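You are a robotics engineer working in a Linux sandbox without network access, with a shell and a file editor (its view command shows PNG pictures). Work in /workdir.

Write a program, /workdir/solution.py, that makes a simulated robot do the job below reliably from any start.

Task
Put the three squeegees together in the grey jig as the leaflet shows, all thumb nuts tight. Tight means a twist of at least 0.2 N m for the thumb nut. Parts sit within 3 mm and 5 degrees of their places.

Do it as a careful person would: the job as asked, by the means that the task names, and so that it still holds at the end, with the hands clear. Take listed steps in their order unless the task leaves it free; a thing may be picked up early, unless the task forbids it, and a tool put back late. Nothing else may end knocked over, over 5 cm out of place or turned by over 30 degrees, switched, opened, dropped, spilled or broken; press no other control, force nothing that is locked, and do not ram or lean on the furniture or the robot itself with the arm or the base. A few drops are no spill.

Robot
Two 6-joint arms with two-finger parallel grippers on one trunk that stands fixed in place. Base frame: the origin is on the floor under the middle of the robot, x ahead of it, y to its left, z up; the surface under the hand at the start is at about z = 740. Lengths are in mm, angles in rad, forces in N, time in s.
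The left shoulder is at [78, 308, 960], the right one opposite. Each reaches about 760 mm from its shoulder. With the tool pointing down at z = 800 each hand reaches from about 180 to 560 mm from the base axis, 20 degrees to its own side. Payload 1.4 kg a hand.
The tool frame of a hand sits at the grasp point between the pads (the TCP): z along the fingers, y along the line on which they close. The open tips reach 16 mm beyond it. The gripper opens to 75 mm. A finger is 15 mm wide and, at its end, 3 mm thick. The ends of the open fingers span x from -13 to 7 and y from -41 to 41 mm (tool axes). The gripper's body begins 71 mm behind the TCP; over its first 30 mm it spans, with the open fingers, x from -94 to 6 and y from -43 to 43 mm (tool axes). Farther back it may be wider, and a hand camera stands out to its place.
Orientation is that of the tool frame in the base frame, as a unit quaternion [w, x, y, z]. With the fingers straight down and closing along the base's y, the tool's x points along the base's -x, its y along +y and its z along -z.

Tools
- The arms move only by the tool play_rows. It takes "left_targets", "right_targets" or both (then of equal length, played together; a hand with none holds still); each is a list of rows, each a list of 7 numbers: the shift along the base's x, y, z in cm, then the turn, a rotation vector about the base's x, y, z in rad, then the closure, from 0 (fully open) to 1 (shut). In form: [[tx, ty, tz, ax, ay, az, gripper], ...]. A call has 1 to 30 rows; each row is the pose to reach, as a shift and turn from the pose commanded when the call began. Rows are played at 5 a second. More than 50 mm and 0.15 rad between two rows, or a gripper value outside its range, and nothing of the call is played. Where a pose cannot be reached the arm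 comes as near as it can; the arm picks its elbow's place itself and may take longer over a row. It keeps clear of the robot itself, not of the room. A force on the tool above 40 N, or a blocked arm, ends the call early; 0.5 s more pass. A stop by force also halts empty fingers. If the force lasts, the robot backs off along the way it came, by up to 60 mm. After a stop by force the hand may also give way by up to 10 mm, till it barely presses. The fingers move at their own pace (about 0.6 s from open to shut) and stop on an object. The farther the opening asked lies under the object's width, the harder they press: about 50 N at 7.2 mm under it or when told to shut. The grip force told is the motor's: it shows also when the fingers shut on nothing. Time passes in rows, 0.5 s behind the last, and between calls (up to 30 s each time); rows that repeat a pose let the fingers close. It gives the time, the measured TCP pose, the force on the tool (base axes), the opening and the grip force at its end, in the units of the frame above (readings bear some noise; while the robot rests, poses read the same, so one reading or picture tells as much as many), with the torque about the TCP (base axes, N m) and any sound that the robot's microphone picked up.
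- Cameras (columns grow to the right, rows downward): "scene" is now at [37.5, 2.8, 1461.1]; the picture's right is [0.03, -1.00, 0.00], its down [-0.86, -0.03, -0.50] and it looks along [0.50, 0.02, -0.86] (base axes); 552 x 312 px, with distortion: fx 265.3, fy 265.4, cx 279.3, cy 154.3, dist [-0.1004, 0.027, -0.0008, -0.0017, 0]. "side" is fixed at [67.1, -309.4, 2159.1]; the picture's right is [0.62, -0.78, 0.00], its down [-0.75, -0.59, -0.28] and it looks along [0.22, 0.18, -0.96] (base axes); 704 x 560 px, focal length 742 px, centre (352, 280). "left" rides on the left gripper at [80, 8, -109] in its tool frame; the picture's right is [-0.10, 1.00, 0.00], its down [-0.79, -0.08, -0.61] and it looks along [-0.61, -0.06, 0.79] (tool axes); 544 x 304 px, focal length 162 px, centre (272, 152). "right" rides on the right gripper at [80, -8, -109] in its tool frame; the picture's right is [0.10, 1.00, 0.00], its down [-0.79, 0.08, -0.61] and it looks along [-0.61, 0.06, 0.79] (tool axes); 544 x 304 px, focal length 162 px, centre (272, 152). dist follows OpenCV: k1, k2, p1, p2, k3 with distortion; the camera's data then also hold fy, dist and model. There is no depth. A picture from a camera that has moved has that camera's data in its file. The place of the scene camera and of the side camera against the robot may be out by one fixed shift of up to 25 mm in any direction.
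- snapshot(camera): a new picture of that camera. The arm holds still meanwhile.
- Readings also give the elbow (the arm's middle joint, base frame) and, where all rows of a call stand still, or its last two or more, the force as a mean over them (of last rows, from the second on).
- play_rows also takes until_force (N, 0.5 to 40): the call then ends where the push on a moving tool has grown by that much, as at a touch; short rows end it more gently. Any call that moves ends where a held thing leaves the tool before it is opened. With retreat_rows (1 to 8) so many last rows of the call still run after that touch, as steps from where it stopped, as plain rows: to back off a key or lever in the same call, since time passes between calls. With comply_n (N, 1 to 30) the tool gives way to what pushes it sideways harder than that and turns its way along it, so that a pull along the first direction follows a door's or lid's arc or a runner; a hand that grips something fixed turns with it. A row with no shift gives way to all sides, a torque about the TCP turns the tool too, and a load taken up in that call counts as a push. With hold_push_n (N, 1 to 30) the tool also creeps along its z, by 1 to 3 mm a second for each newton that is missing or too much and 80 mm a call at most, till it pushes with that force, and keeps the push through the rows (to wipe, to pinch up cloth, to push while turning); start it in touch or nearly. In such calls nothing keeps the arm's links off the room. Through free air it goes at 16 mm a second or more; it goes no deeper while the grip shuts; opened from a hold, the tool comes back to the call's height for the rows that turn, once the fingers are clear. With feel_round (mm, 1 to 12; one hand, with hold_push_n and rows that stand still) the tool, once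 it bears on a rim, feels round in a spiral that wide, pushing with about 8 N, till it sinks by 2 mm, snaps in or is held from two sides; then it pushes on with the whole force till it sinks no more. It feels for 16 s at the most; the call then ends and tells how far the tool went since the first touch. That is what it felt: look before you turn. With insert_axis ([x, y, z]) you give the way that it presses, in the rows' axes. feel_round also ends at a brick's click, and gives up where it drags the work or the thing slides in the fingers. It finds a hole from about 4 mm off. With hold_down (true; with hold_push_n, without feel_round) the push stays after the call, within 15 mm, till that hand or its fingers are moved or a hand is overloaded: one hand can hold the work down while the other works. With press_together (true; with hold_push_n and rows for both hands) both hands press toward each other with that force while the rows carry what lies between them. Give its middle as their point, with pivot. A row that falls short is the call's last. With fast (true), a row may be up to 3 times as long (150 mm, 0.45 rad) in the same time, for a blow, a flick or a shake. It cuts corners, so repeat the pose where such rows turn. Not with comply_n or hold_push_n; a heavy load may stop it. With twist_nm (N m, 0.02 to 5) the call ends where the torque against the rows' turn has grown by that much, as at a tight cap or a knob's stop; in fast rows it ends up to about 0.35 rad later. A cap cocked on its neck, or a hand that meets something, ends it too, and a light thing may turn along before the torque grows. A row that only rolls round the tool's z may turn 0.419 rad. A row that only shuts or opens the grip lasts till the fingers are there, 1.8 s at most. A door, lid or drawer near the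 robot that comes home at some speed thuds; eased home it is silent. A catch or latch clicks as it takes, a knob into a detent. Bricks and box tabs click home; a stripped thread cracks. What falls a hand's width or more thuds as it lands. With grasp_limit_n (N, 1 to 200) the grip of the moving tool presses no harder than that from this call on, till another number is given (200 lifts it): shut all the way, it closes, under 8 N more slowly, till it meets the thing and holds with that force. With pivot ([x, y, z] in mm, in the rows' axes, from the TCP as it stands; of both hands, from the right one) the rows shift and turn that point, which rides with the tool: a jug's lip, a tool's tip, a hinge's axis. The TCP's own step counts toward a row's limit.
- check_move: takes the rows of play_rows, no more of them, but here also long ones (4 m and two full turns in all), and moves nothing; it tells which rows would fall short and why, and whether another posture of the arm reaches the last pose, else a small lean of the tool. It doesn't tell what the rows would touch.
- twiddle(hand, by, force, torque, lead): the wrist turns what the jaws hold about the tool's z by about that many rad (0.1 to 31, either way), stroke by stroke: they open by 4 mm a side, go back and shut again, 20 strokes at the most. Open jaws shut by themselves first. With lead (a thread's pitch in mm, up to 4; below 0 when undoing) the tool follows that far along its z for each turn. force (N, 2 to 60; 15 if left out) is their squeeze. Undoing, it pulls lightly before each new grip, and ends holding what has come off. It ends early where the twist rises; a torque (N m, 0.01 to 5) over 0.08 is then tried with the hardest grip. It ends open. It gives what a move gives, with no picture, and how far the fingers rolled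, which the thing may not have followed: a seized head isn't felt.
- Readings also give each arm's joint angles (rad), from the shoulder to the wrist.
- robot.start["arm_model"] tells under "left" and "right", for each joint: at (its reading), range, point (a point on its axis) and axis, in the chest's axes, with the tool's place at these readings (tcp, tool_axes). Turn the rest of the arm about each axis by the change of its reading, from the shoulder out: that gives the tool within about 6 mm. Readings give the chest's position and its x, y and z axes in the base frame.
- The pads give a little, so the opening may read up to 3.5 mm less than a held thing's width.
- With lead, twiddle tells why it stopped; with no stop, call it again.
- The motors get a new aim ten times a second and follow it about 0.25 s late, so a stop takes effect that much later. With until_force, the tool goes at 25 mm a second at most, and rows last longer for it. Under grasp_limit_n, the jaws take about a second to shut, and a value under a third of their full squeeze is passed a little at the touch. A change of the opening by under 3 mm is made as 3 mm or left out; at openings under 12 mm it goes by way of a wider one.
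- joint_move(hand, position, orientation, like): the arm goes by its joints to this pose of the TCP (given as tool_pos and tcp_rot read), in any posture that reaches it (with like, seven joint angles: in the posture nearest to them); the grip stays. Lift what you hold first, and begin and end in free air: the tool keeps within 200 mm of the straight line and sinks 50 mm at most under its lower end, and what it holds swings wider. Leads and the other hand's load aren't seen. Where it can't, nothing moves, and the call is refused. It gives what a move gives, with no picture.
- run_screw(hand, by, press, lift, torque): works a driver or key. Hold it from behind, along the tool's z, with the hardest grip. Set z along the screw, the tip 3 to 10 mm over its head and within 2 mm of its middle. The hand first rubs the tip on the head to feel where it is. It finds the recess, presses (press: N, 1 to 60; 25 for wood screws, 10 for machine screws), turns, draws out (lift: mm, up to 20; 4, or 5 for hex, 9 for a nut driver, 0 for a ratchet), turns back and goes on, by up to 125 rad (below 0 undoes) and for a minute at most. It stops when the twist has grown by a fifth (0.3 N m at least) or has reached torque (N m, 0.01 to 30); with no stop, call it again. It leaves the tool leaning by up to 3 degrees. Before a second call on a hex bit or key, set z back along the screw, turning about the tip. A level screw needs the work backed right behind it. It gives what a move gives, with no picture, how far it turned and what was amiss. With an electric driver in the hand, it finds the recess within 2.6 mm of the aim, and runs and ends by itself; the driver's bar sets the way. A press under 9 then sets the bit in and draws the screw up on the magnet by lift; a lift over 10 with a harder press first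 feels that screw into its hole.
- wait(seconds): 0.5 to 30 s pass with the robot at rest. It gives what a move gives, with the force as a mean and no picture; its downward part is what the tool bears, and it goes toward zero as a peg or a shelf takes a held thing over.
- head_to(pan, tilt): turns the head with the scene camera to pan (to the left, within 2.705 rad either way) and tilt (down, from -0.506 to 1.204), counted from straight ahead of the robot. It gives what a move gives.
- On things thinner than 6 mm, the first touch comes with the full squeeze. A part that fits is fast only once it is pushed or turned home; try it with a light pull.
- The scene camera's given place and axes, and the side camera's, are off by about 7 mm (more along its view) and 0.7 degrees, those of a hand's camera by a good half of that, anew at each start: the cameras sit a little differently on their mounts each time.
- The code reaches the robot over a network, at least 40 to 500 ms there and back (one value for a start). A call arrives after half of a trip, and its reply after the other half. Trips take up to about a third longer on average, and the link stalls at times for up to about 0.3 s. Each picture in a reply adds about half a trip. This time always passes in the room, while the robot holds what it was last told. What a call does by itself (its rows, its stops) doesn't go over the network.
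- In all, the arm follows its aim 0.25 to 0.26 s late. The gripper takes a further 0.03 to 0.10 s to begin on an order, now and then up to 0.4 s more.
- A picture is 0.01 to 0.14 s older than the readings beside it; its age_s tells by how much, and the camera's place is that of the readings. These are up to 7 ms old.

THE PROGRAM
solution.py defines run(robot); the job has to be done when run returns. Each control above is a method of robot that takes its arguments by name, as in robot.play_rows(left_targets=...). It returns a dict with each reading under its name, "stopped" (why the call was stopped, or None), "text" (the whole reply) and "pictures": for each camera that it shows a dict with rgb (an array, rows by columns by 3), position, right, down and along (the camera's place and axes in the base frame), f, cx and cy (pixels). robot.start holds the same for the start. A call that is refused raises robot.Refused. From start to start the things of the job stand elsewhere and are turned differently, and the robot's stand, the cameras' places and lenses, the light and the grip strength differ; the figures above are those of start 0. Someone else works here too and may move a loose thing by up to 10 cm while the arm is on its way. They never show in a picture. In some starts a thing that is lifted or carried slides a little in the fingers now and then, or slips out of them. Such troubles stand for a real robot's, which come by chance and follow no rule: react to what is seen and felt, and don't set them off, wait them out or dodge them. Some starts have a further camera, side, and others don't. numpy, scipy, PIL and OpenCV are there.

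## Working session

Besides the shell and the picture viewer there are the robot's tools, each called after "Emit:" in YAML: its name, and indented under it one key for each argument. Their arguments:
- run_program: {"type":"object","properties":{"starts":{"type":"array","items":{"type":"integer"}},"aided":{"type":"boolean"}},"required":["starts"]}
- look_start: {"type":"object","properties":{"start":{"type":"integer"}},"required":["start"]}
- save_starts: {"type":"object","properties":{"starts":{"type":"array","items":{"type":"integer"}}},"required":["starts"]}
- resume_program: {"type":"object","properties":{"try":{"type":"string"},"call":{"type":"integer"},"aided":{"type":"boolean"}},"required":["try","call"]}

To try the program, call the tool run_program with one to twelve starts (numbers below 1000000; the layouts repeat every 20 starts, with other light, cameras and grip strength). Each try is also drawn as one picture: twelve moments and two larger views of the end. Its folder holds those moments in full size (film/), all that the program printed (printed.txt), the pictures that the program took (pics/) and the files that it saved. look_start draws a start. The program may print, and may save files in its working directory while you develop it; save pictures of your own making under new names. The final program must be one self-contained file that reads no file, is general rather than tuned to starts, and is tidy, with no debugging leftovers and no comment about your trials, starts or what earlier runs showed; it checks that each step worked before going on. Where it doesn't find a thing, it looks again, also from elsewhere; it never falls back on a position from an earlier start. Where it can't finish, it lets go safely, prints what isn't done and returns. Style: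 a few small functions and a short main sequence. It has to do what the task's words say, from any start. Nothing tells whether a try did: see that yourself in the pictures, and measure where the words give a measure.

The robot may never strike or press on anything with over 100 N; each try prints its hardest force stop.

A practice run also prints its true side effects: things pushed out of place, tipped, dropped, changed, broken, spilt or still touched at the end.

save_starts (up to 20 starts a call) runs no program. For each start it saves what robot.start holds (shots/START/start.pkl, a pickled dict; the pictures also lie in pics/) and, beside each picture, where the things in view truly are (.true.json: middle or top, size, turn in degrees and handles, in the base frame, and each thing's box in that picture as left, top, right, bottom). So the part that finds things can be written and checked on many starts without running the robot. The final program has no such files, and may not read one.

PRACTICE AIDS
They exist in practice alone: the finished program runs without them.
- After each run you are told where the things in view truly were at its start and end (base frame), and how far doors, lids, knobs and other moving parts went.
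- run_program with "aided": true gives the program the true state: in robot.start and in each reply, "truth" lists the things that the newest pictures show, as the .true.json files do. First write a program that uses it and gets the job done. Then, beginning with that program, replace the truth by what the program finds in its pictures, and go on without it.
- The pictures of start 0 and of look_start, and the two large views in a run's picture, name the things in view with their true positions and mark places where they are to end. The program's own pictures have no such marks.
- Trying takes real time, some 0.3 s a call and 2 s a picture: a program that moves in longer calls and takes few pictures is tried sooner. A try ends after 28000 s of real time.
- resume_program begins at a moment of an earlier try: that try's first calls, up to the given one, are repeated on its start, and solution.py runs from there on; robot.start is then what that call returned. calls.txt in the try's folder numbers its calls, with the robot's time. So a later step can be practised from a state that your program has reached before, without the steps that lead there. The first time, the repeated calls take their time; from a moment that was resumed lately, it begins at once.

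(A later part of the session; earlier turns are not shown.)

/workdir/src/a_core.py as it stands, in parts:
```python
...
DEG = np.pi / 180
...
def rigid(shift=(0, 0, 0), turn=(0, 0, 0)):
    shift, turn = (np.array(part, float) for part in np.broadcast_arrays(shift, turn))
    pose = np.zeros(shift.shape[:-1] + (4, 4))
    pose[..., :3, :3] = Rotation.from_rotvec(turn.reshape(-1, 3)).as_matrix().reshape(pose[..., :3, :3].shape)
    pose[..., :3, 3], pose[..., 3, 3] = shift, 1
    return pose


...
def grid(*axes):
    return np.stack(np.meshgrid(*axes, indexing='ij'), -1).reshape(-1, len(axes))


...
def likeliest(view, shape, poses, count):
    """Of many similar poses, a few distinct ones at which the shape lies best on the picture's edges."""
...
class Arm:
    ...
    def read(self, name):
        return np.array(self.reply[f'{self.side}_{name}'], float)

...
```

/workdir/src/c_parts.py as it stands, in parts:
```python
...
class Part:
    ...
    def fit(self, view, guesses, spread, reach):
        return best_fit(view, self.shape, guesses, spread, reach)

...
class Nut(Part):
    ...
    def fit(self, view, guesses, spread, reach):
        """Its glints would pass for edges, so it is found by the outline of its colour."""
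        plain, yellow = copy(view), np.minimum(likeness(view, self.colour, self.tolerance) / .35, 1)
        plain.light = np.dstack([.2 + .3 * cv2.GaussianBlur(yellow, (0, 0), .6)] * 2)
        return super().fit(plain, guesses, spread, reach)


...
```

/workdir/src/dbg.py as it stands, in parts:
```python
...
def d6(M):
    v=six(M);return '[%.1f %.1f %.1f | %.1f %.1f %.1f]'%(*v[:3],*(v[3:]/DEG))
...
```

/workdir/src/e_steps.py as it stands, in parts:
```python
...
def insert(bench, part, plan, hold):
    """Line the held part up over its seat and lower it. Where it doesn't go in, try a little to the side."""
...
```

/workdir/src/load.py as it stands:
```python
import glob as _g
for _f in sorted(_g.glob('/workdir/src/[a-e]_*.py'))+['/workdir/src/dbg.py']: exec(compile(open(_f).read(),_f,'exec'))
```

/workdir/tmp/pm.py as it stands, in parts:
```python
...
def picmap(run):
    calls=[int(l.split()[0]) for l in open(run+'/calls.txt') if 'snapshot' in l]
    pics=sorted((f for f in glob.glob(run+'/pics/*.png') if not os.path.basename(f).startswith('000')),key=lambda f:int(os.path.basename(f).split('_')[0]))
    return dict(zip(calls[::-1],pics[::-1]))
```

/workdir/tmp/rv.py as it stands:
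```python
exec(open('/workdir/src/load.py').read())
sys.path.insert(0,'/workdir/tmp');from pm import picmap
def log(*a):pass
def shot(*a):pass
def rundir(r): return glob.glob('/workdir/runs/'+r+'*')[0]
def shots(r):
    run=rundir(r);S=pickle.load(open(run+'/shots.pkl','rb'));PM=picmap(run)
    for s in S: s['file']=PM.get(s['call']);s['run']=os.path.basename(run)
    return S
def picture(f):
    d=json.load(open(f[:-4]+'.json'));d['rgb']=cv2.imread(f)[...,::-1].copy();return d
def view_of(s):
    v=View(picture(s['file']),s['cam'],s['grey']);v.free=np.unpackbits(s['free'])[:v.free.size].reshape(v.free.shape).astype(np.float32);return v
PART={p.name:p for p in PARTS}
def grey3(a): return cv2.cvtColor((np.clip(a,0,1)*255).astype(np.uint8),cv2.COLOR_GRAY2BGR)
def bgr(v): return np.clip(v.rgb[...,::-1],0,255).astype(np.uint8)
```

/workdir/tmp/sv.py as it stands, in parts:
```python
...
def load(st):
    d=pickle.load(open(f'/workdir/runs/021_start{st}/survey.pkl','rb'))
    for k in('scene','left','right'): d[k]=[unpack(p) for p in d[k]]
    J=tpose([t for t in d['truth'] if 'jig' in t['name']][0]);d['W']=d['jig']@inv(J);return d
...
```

View /workdir/tmp/m.png

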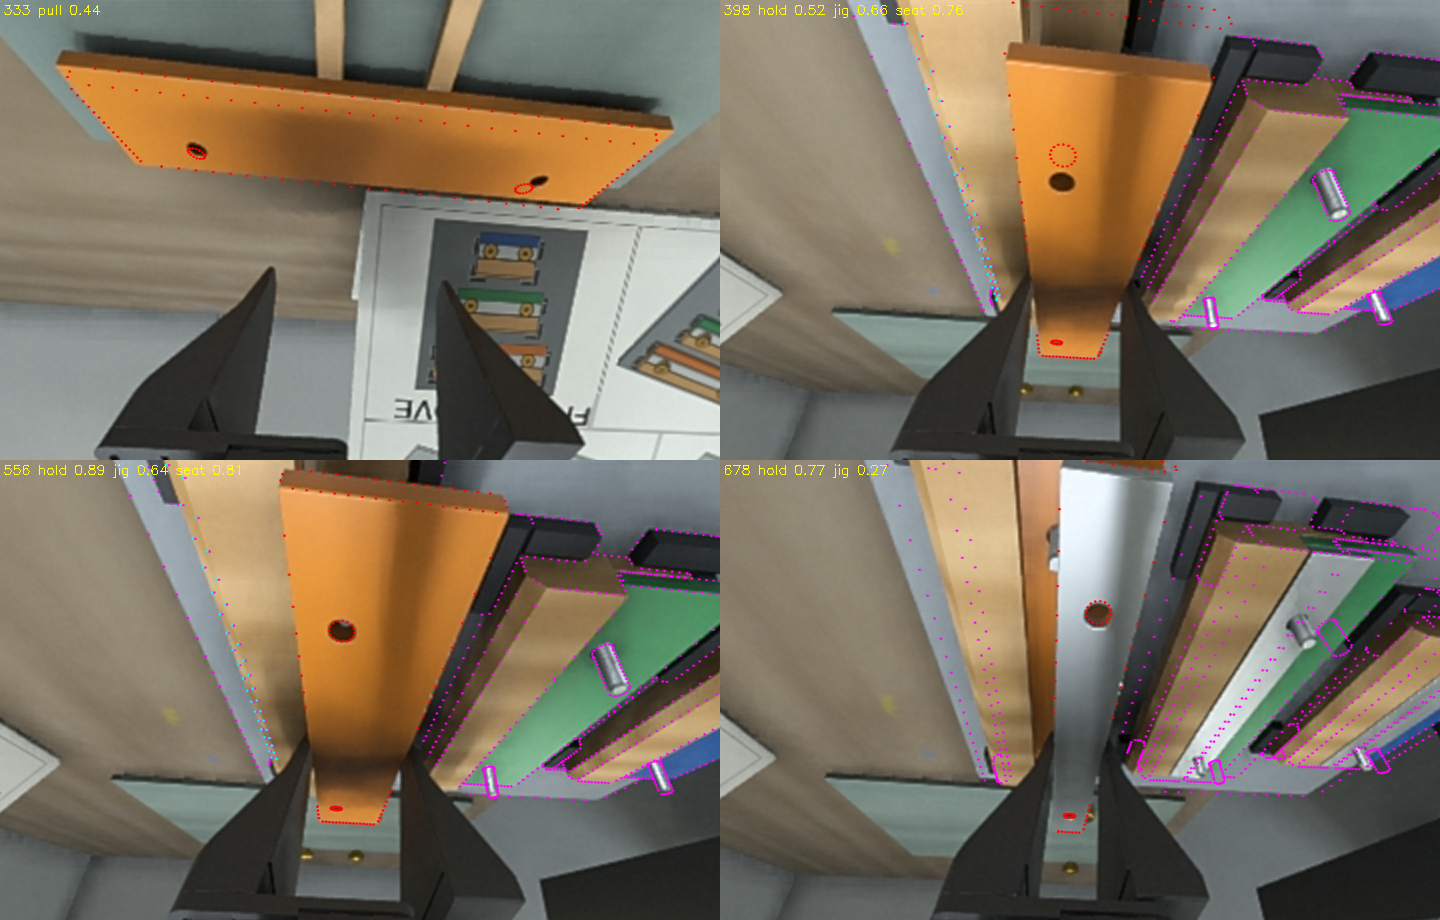

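```bash
cd /workdir; sed -n '/CHECKPOINT 184/,$p' runs/029_start105/log.txt | grep -v 'seat \|spotted' | cut -c1-150 | head -32; grep -A4 "== place short squeegee's right nut" runs/029_start100/log.txt | grep plan; sed -n '226,230p' runs/029_start105/calls.txt; python3 - <<'EOF'
import cv2,glob,numpy as np,sys
sys.path.insert(0,'/workdir/tmp');from pm import picmap
PM=picmap('/workdir/runs/029_start105');ks=sorted(k for k in PM if k>228 and 'scene' in PM[k])
a=cv2.resize(cv2.imread(PM[ks[0]])[60:260,130:420],None,fx=3,fy=3,interpolation=cv2.INTER_CUBIC)
b=cv2.imread('/workdir/start0/pics/000_side.png');b=cv2.resize(b,None,fx=600/560,fy=600/560)
cv2.imwrite('/workdir/tmp/m.png',np.hstack([a,b]))
EOF
```

```text
CHECKPOINT 184
== place long handle t 211.1
jig (382.9 135.9 740.0 y92.0 t-0.0 -0.0) 0.86
   ~192 examine long handle 0.78 [3.4 -6.7 4.6 | -0.8 1.9 178.0] (652.5 431.8 753.6 y-89.0 t1.2 0.5)
 stopover left (633.2 361.4 784.9 y1.0 t-0.0 -25.0) (424.0 416.0 749.0 y-88.0 t0.0 0.0) (405.8 345.3 780.3 y2.0 t0.0 -25.0) 1.06
   ~197 pick long handle 0.79 [0.7 -1.7 -2.1 | 0.9 0.6 0.5] 
   ~199 pick long handle 0.79 [2.6 0.2 1.6 | 0.1 -0.1 -0.5] 
   ~201 pick long handle 0.82 [0.0 0.3 -0.2 | 0.0 0.1 0.1] 
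  lowered [0.6 -0.7 1.8 | 0.1 -0.1 0.0] [1.4 0.  0.6] None
  gripped 1.9 4.5 [-0.5 -0.3 -2.1 | 0.0 -0.0 -0.0]
  lowered [3.5 1.5 3.2 | 0.3 -0.4 -0.1] [-1.4 -0.6  0.5] stopped in row 2 (left hand): the force on the tool changed by as much as was asked; the comm
TROUBLE the long handle cannot be taken as it lies
== place long handle t 253.7
jig (382.9 136.0 740.0 y92.0 t-0.0 -0.0) 0.87
   ~217 examine long handle 0.79 [1.7 -0.7 1.4 | -0.5 0.0 179.9] (424.6 419.7 750.4 y-87.1 t0.0 0.3)
 plan left (437.7 418.4 776.4 y92.9 t0.0 -0.0) (269.9 134.1 781.9 y-88.0 t0.0 0.0) 0.09
   ~219 pick long handle 0.95 [0.4 -1.4 -0.0 | -0.0 1.0 0.3] 
   ~221 pick long handle 0.66 [0.5 0.6 0.6 | 0.0 -0.2 -0.4] 
   ~223 pick long handle 0.86 [0.8 -0.7 -0.3 | -0.1 0.3 0.1] 
  lowered [-1.4 -0.8 -0.4 | 0.0 0.0 -0.1] [-0.3  1.1  0.7] None
  gripped -0.5 29.3 [-0.5 -0.6 0.6 | 0.2 0.2 -0.1]
STOP 228 stopped in row 20 (left hand): the held thing left the tool; the commanded pose is now the measured one
TROUBLE the long handle is not in the fingers
== place long handle t 283.4
jig (382.8 135.9 740.0 y91.9 t-0.0 -0.0) 0.86
   ~238 examine long handle 0.33 [-6.6 -11.4 -9.1 | -5.4 -0.7 -2.8] (262.7 137.5 739.9 y132.2 t-5.4 -0.9)
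   ~241 examine long handle 0.31 [-5.7 10.1 -1.6 | -3.1 6.6 -175.7] (271.5 98.7 747.4 y-37.8 t-4.3 -1.8)
   ~245 examine long handle 0.3 [0.2 7.8 4.7 | -7.2 9.5 -170.0] (760.2 -82.2 753.7 y-170.1 t-6.8 -4.3)
   ~251 examine long handle 0.41 [-14.1 15.4 6.2 | 0.2 -14.5 178.0] (247.1 111.1 755.2 y-46.4 t-9.3 -0.3)
   ~254 examine long handle 0.32 [-9.4 16.6 -6.6 | 0.2 -7.7 174.3] (259.9 97.3 742.4 y-47.5 t-5.1 -0.4)
   ~257 examine long handle 0.22 [-15.9 -30.4 -9.8 | -8.1 15.4 173.5] (744.1 -252.4 739.2 y174.8 t9.9 5.8)
   ~262 examine long handle 0.23 [-11.4 19.7 20.5 | -8.7 -5.3 178.0] (246.1 112.1 769.5 y-46.9 t-3.5 5.5)
 plan left (499.7 394.5 764.8 y22.3 t-0.0 -0.0) (254.1 -64.4 795.8 y-50.8 t0.1 -0.1) 0.0
 plan left (318.1 306.5 768.2 y-0.0 t0.0 -0.0) (254.2 -64.1 795.8 y-50.9 t0.1 -0.1) 0.0
226 274.6 s play_rows
227 276.0 s play_rows
228 280.8 s play_rows
229 280.9 s snapshot
230 282.2 s play_rows
```

View /workdir/tmp/m.png

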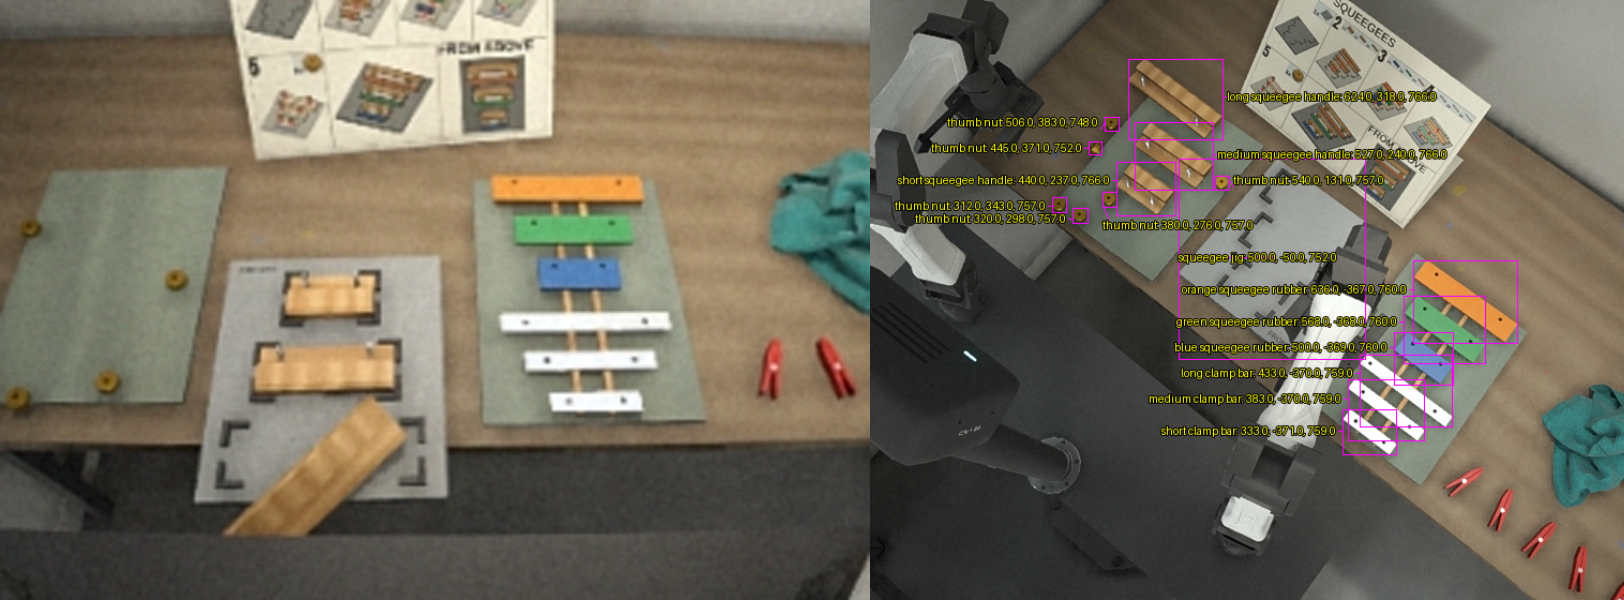

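```bash
cd /workdir; sed -n '/CHECKPOINT 544/,/CHECKPOINT/p' runs/029_start107/log.txt | grep -v 'seat \|spotted\|~.*jig\|hold\|line' | cut -c1-150 | head -14; grep -h -i 'slip\|left the tool\|thud' runs/029_start10[57]/printed.txt | head; python3 - <<'EOF'
import cv2,glob,numpy as np,sys,json
sys.path.insert(0,'/workdir/tmp');from pm import picmap
ims=[]
for r,cs in(('105',(223,229)),('107',(560,564))):
    PM=picmap('/workdir/runs/029_start'+r)
    for c in cs:
        k=max(k for k in PM if k<=c);d=json.load(open(PM[k][:-4]+'.json'));print(r,k,d['position'],d['along'])
        ims.append(cv2.resize(cv2.imread(PM[k]),(762,426),interpolation=cv2.INTER_CUBIC))
cv2.imwrite('/workdir/tmp/m.png',np.vstack([np.hstack(ims[:2]),np.hstack(ims[2:])]))
EOF
```

```text
CHECKPOINT 544
== place short squeegee's left nut t 678.0
jig (398.5 -17.2 740.0 y-90.0 t-0.1 0.0) 0.72
   ~552 examine short squeegee's left nut 0.97 [-2.8 7.0 -0.5 | -8.8 -2.4 0.0] (331.2 415.0 748.5 y0.2 t-8.8 -2.4)
 stopover left (329.8 415.5 769.9 y80.1 t-3.9 3.3) (323.6 79.8 755.6 y-30.0 t-0.0 0.1) (321.1 81.3 776.9 y-30.0 t-0.0 -4.9) 0.05
   ~554 pick short squeegee's left nut 0.95 [-2.2 -1.5 -0.1 | 0.1 0.0 0.0] 
   ~556 pick short squeegee's left nut 0.97 [-0.6 0.4 0.3 | 0.1 -0.1 0.0] 
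   ~558 pick short squeegee's left nut 0.95 [0.1 -0.2 0.2 | -0.1 -0.2 -0.0] 
  lowered [0.1 0.2 0.1 | -0.0 0.2 0.3] [ 0.6 -0.2  0.9] None
  gripped 0.1 24.5 [-0.0 -0.3 0.4 | 0.1 -0.2 -0.3]
STOP 563 stopped in row 3 (left hand): the held thing left the tool; the commanded pose is now the measured one
  lowered [0.4 0.5 0.3 | -0.2 0.0 0.3] [-0.4 -0.6  0.8] None
TROUBLE the short squeegee's left nut cannot be taken as it lies
== place short squeegee's left nut t 738.7
105 223 [418.8, 319.7, 901.5] [0.0731, 0.6225, -0.7791]
105 229 [248.1, 209.9, 948.6] [0.3691, -0.5396, -0.7567]
107 558 [287.2, 358.2, 891.9] [0.2663, 0.5167, -0.8138]
107 558 [287.2, 358.2, 891.9] [0.2663, 0.5167, -0.8138]
```

View /workdir/tmp/m.png

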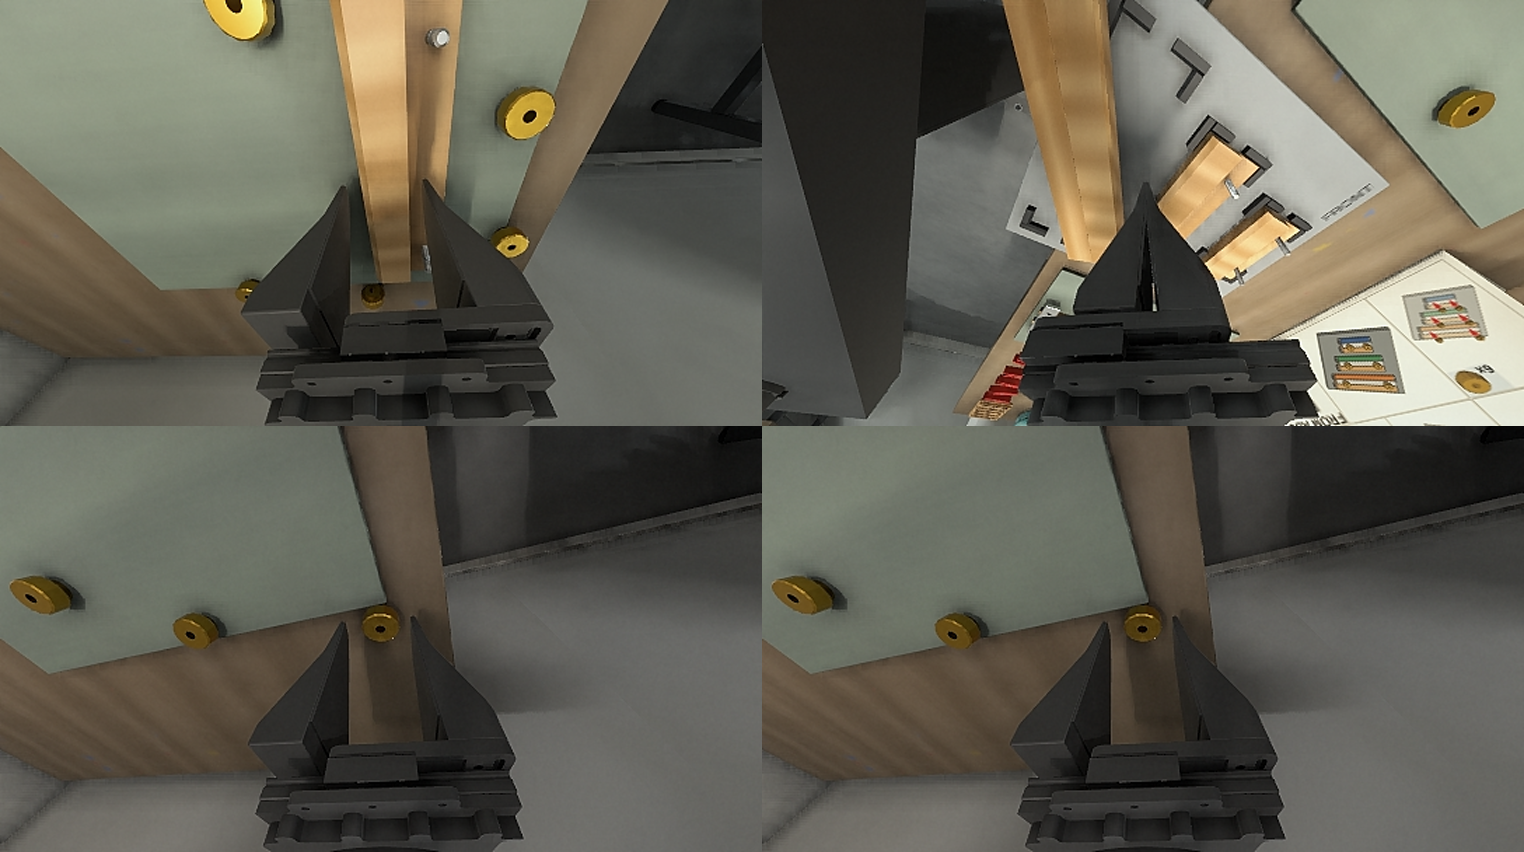

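```bash
cd /workdir; cat > tmp/t_slide.py <<'EOF'
exec(open('/workdir/tmp/rv.py').read())
from multiprocessing import Pool
g=grid(np.arange(-24,24.1,1.5),(-6,-3,0,3,6),np.arange(-12,13,3)*DEG)
SL=rigid(np.c_[g[:,0],0*g[:,0],g[:,1]],np.outer(g[:,2],[0,1,0]))
def one(s):
    v=view_of(s);p=PART[s['name']];t0=time.time()
    f0=p.fit(v,[s['guess']],(3,.5,1,.01,.04,.008),5)
    f=p.fit(v,list(likeliest(v,p.shape,s['guess']@SL,3)),(2,.5,2,.01,.04,.008),3)
    return '%s %d %s %.2f %s -> %.2f %s %.1fs'%(s['run'][-3:],s['call'],s['name'],f0.share,d6(inv(s['guess'])@f0.pose),f.share,d6(inv(s['guess'])@f.pose),time.time()-t0),f.share-f0.share,norm((inv(s['guess'])@f.pose)[:3,3])
S=[]
for r in sys.argv[1:]:
    prev=None
    for s in shots(r):
        if s['tag']=='hold' and 'nut' not in s['name'] and (prev is None or not np.allclose(s['call']-prev,0,atol=16) or s['name']!=pn): S.append(s);prev=s['call'];pn=s['name']
with Pool(8) as P: R=P.map(one,S)
print(len(R))
for t,d,n in R:
    if abs(d)>.07 or n>3: print(t)
EOF
nproc; python3 tmp/t_slide.py 029_start100 029_start103 029_start105 029_start107 027 026 024
```

```text
2
59
103 157 medium handle 0.86 [0.8 0.2 -0.8 | 0.0 -0.0 -0.1] -> 0.74 [1.4 0.2 0.9 | -0.0 -2.4 -0.1] 0.3s
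103 387 long rubber 0.62 [-0.1 0.2 -0.7 | 0.4 -0.3 0.1] -> 0.96 [-7.6 0.1 -2.0 | 0.1 -1.0 0.2] 0.2s
103 404 long rubber 0.54 [1.3 0.2 -0.7 | 0.4 -0.0 0.0] -> 0.95 [-7.6 0.1 -2.0 | 0.2 -0.9 0.1] 0.2s
103 421 long rubber 0.57 [0.6 0.1 -0.7 | 0.3 0.3 0.0] -> 0.92 [-7.6 0.1 -1.9 | 0.2 -0.5 -0.0] 0.2s
103 441 long rubber 0.57 [0.6 0.2 -0.8 | 0.5 0.7 -0.1] -> 0.94 [-7.6 0.1 -1.9 | 0.3 -0.2 -0.1] 0.2s
103 458 long rubber 0.61 [0.3 0.2 -0.7 | 0.5 0.7 -0.2] -> 0.94 [-7.6 0.1 -1.9 | 0.0 -0.1 -0.1] 0.2s
103 476 long rubber 0.53 [0.2 0.1 -0.7 | 0.5 0.9 -0.1] -> 0.94 [-7.6 0.1 -1.8 | 0.3 0.0 -0.2] 0.2s
103 494 long rubber 0.56 [-0.6 0.1 -0.8 | 0.4 0.9 -0.1] -> 0.95 [-7.7 0.1 -1.8 | 0.2 0.2 -0.2] 0.2s
103 511 long rubber 0.60 [1.2 0.4 -0.6 | 0.4 1.3 -0.4] -> 0.97 [-7.7 0.1 -1.8 | 0.1 0.3 -0.2] 0.2s
103 728 long bar 0.70 [0.7 -0.1 0.5 | -0.0 -0.5 0.1] -> 0.82 [0.2 -0.0 0.5 | 0.0 -0.8 0.1] 0.2s
103 775 long bar 0.57 [-0.6 -0.1 0.2 | -0.0 -0.2 0.1] -> 0.78 [2.4 -0.1 1.0 | -0.0 -0.3 0.1] 0.3s
107 229 long handle 0.70 [-0.5 -0.2 0.3 | -0.0 0.8 0.1] -> 0.87 [1.9 -0.0 -1.0 | -0.3 -0.9 -0.1] 0.2s
107 246 long handle 0.73 [0.4 -0.1 -0.0 | -0.1 -1.2 0.1] -> 0.86 [1.8 -0.1 -0.2 | -0.3 -1.3 0.1] 0.2s
rt0 205 medium handle 0.66 [0.1 0.1 2.7 | 0.1 -3.0 0.0] -> 0.81 [-1.2 0.0 0.9 | -0.3 0.5 0.2] 0.1s
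```

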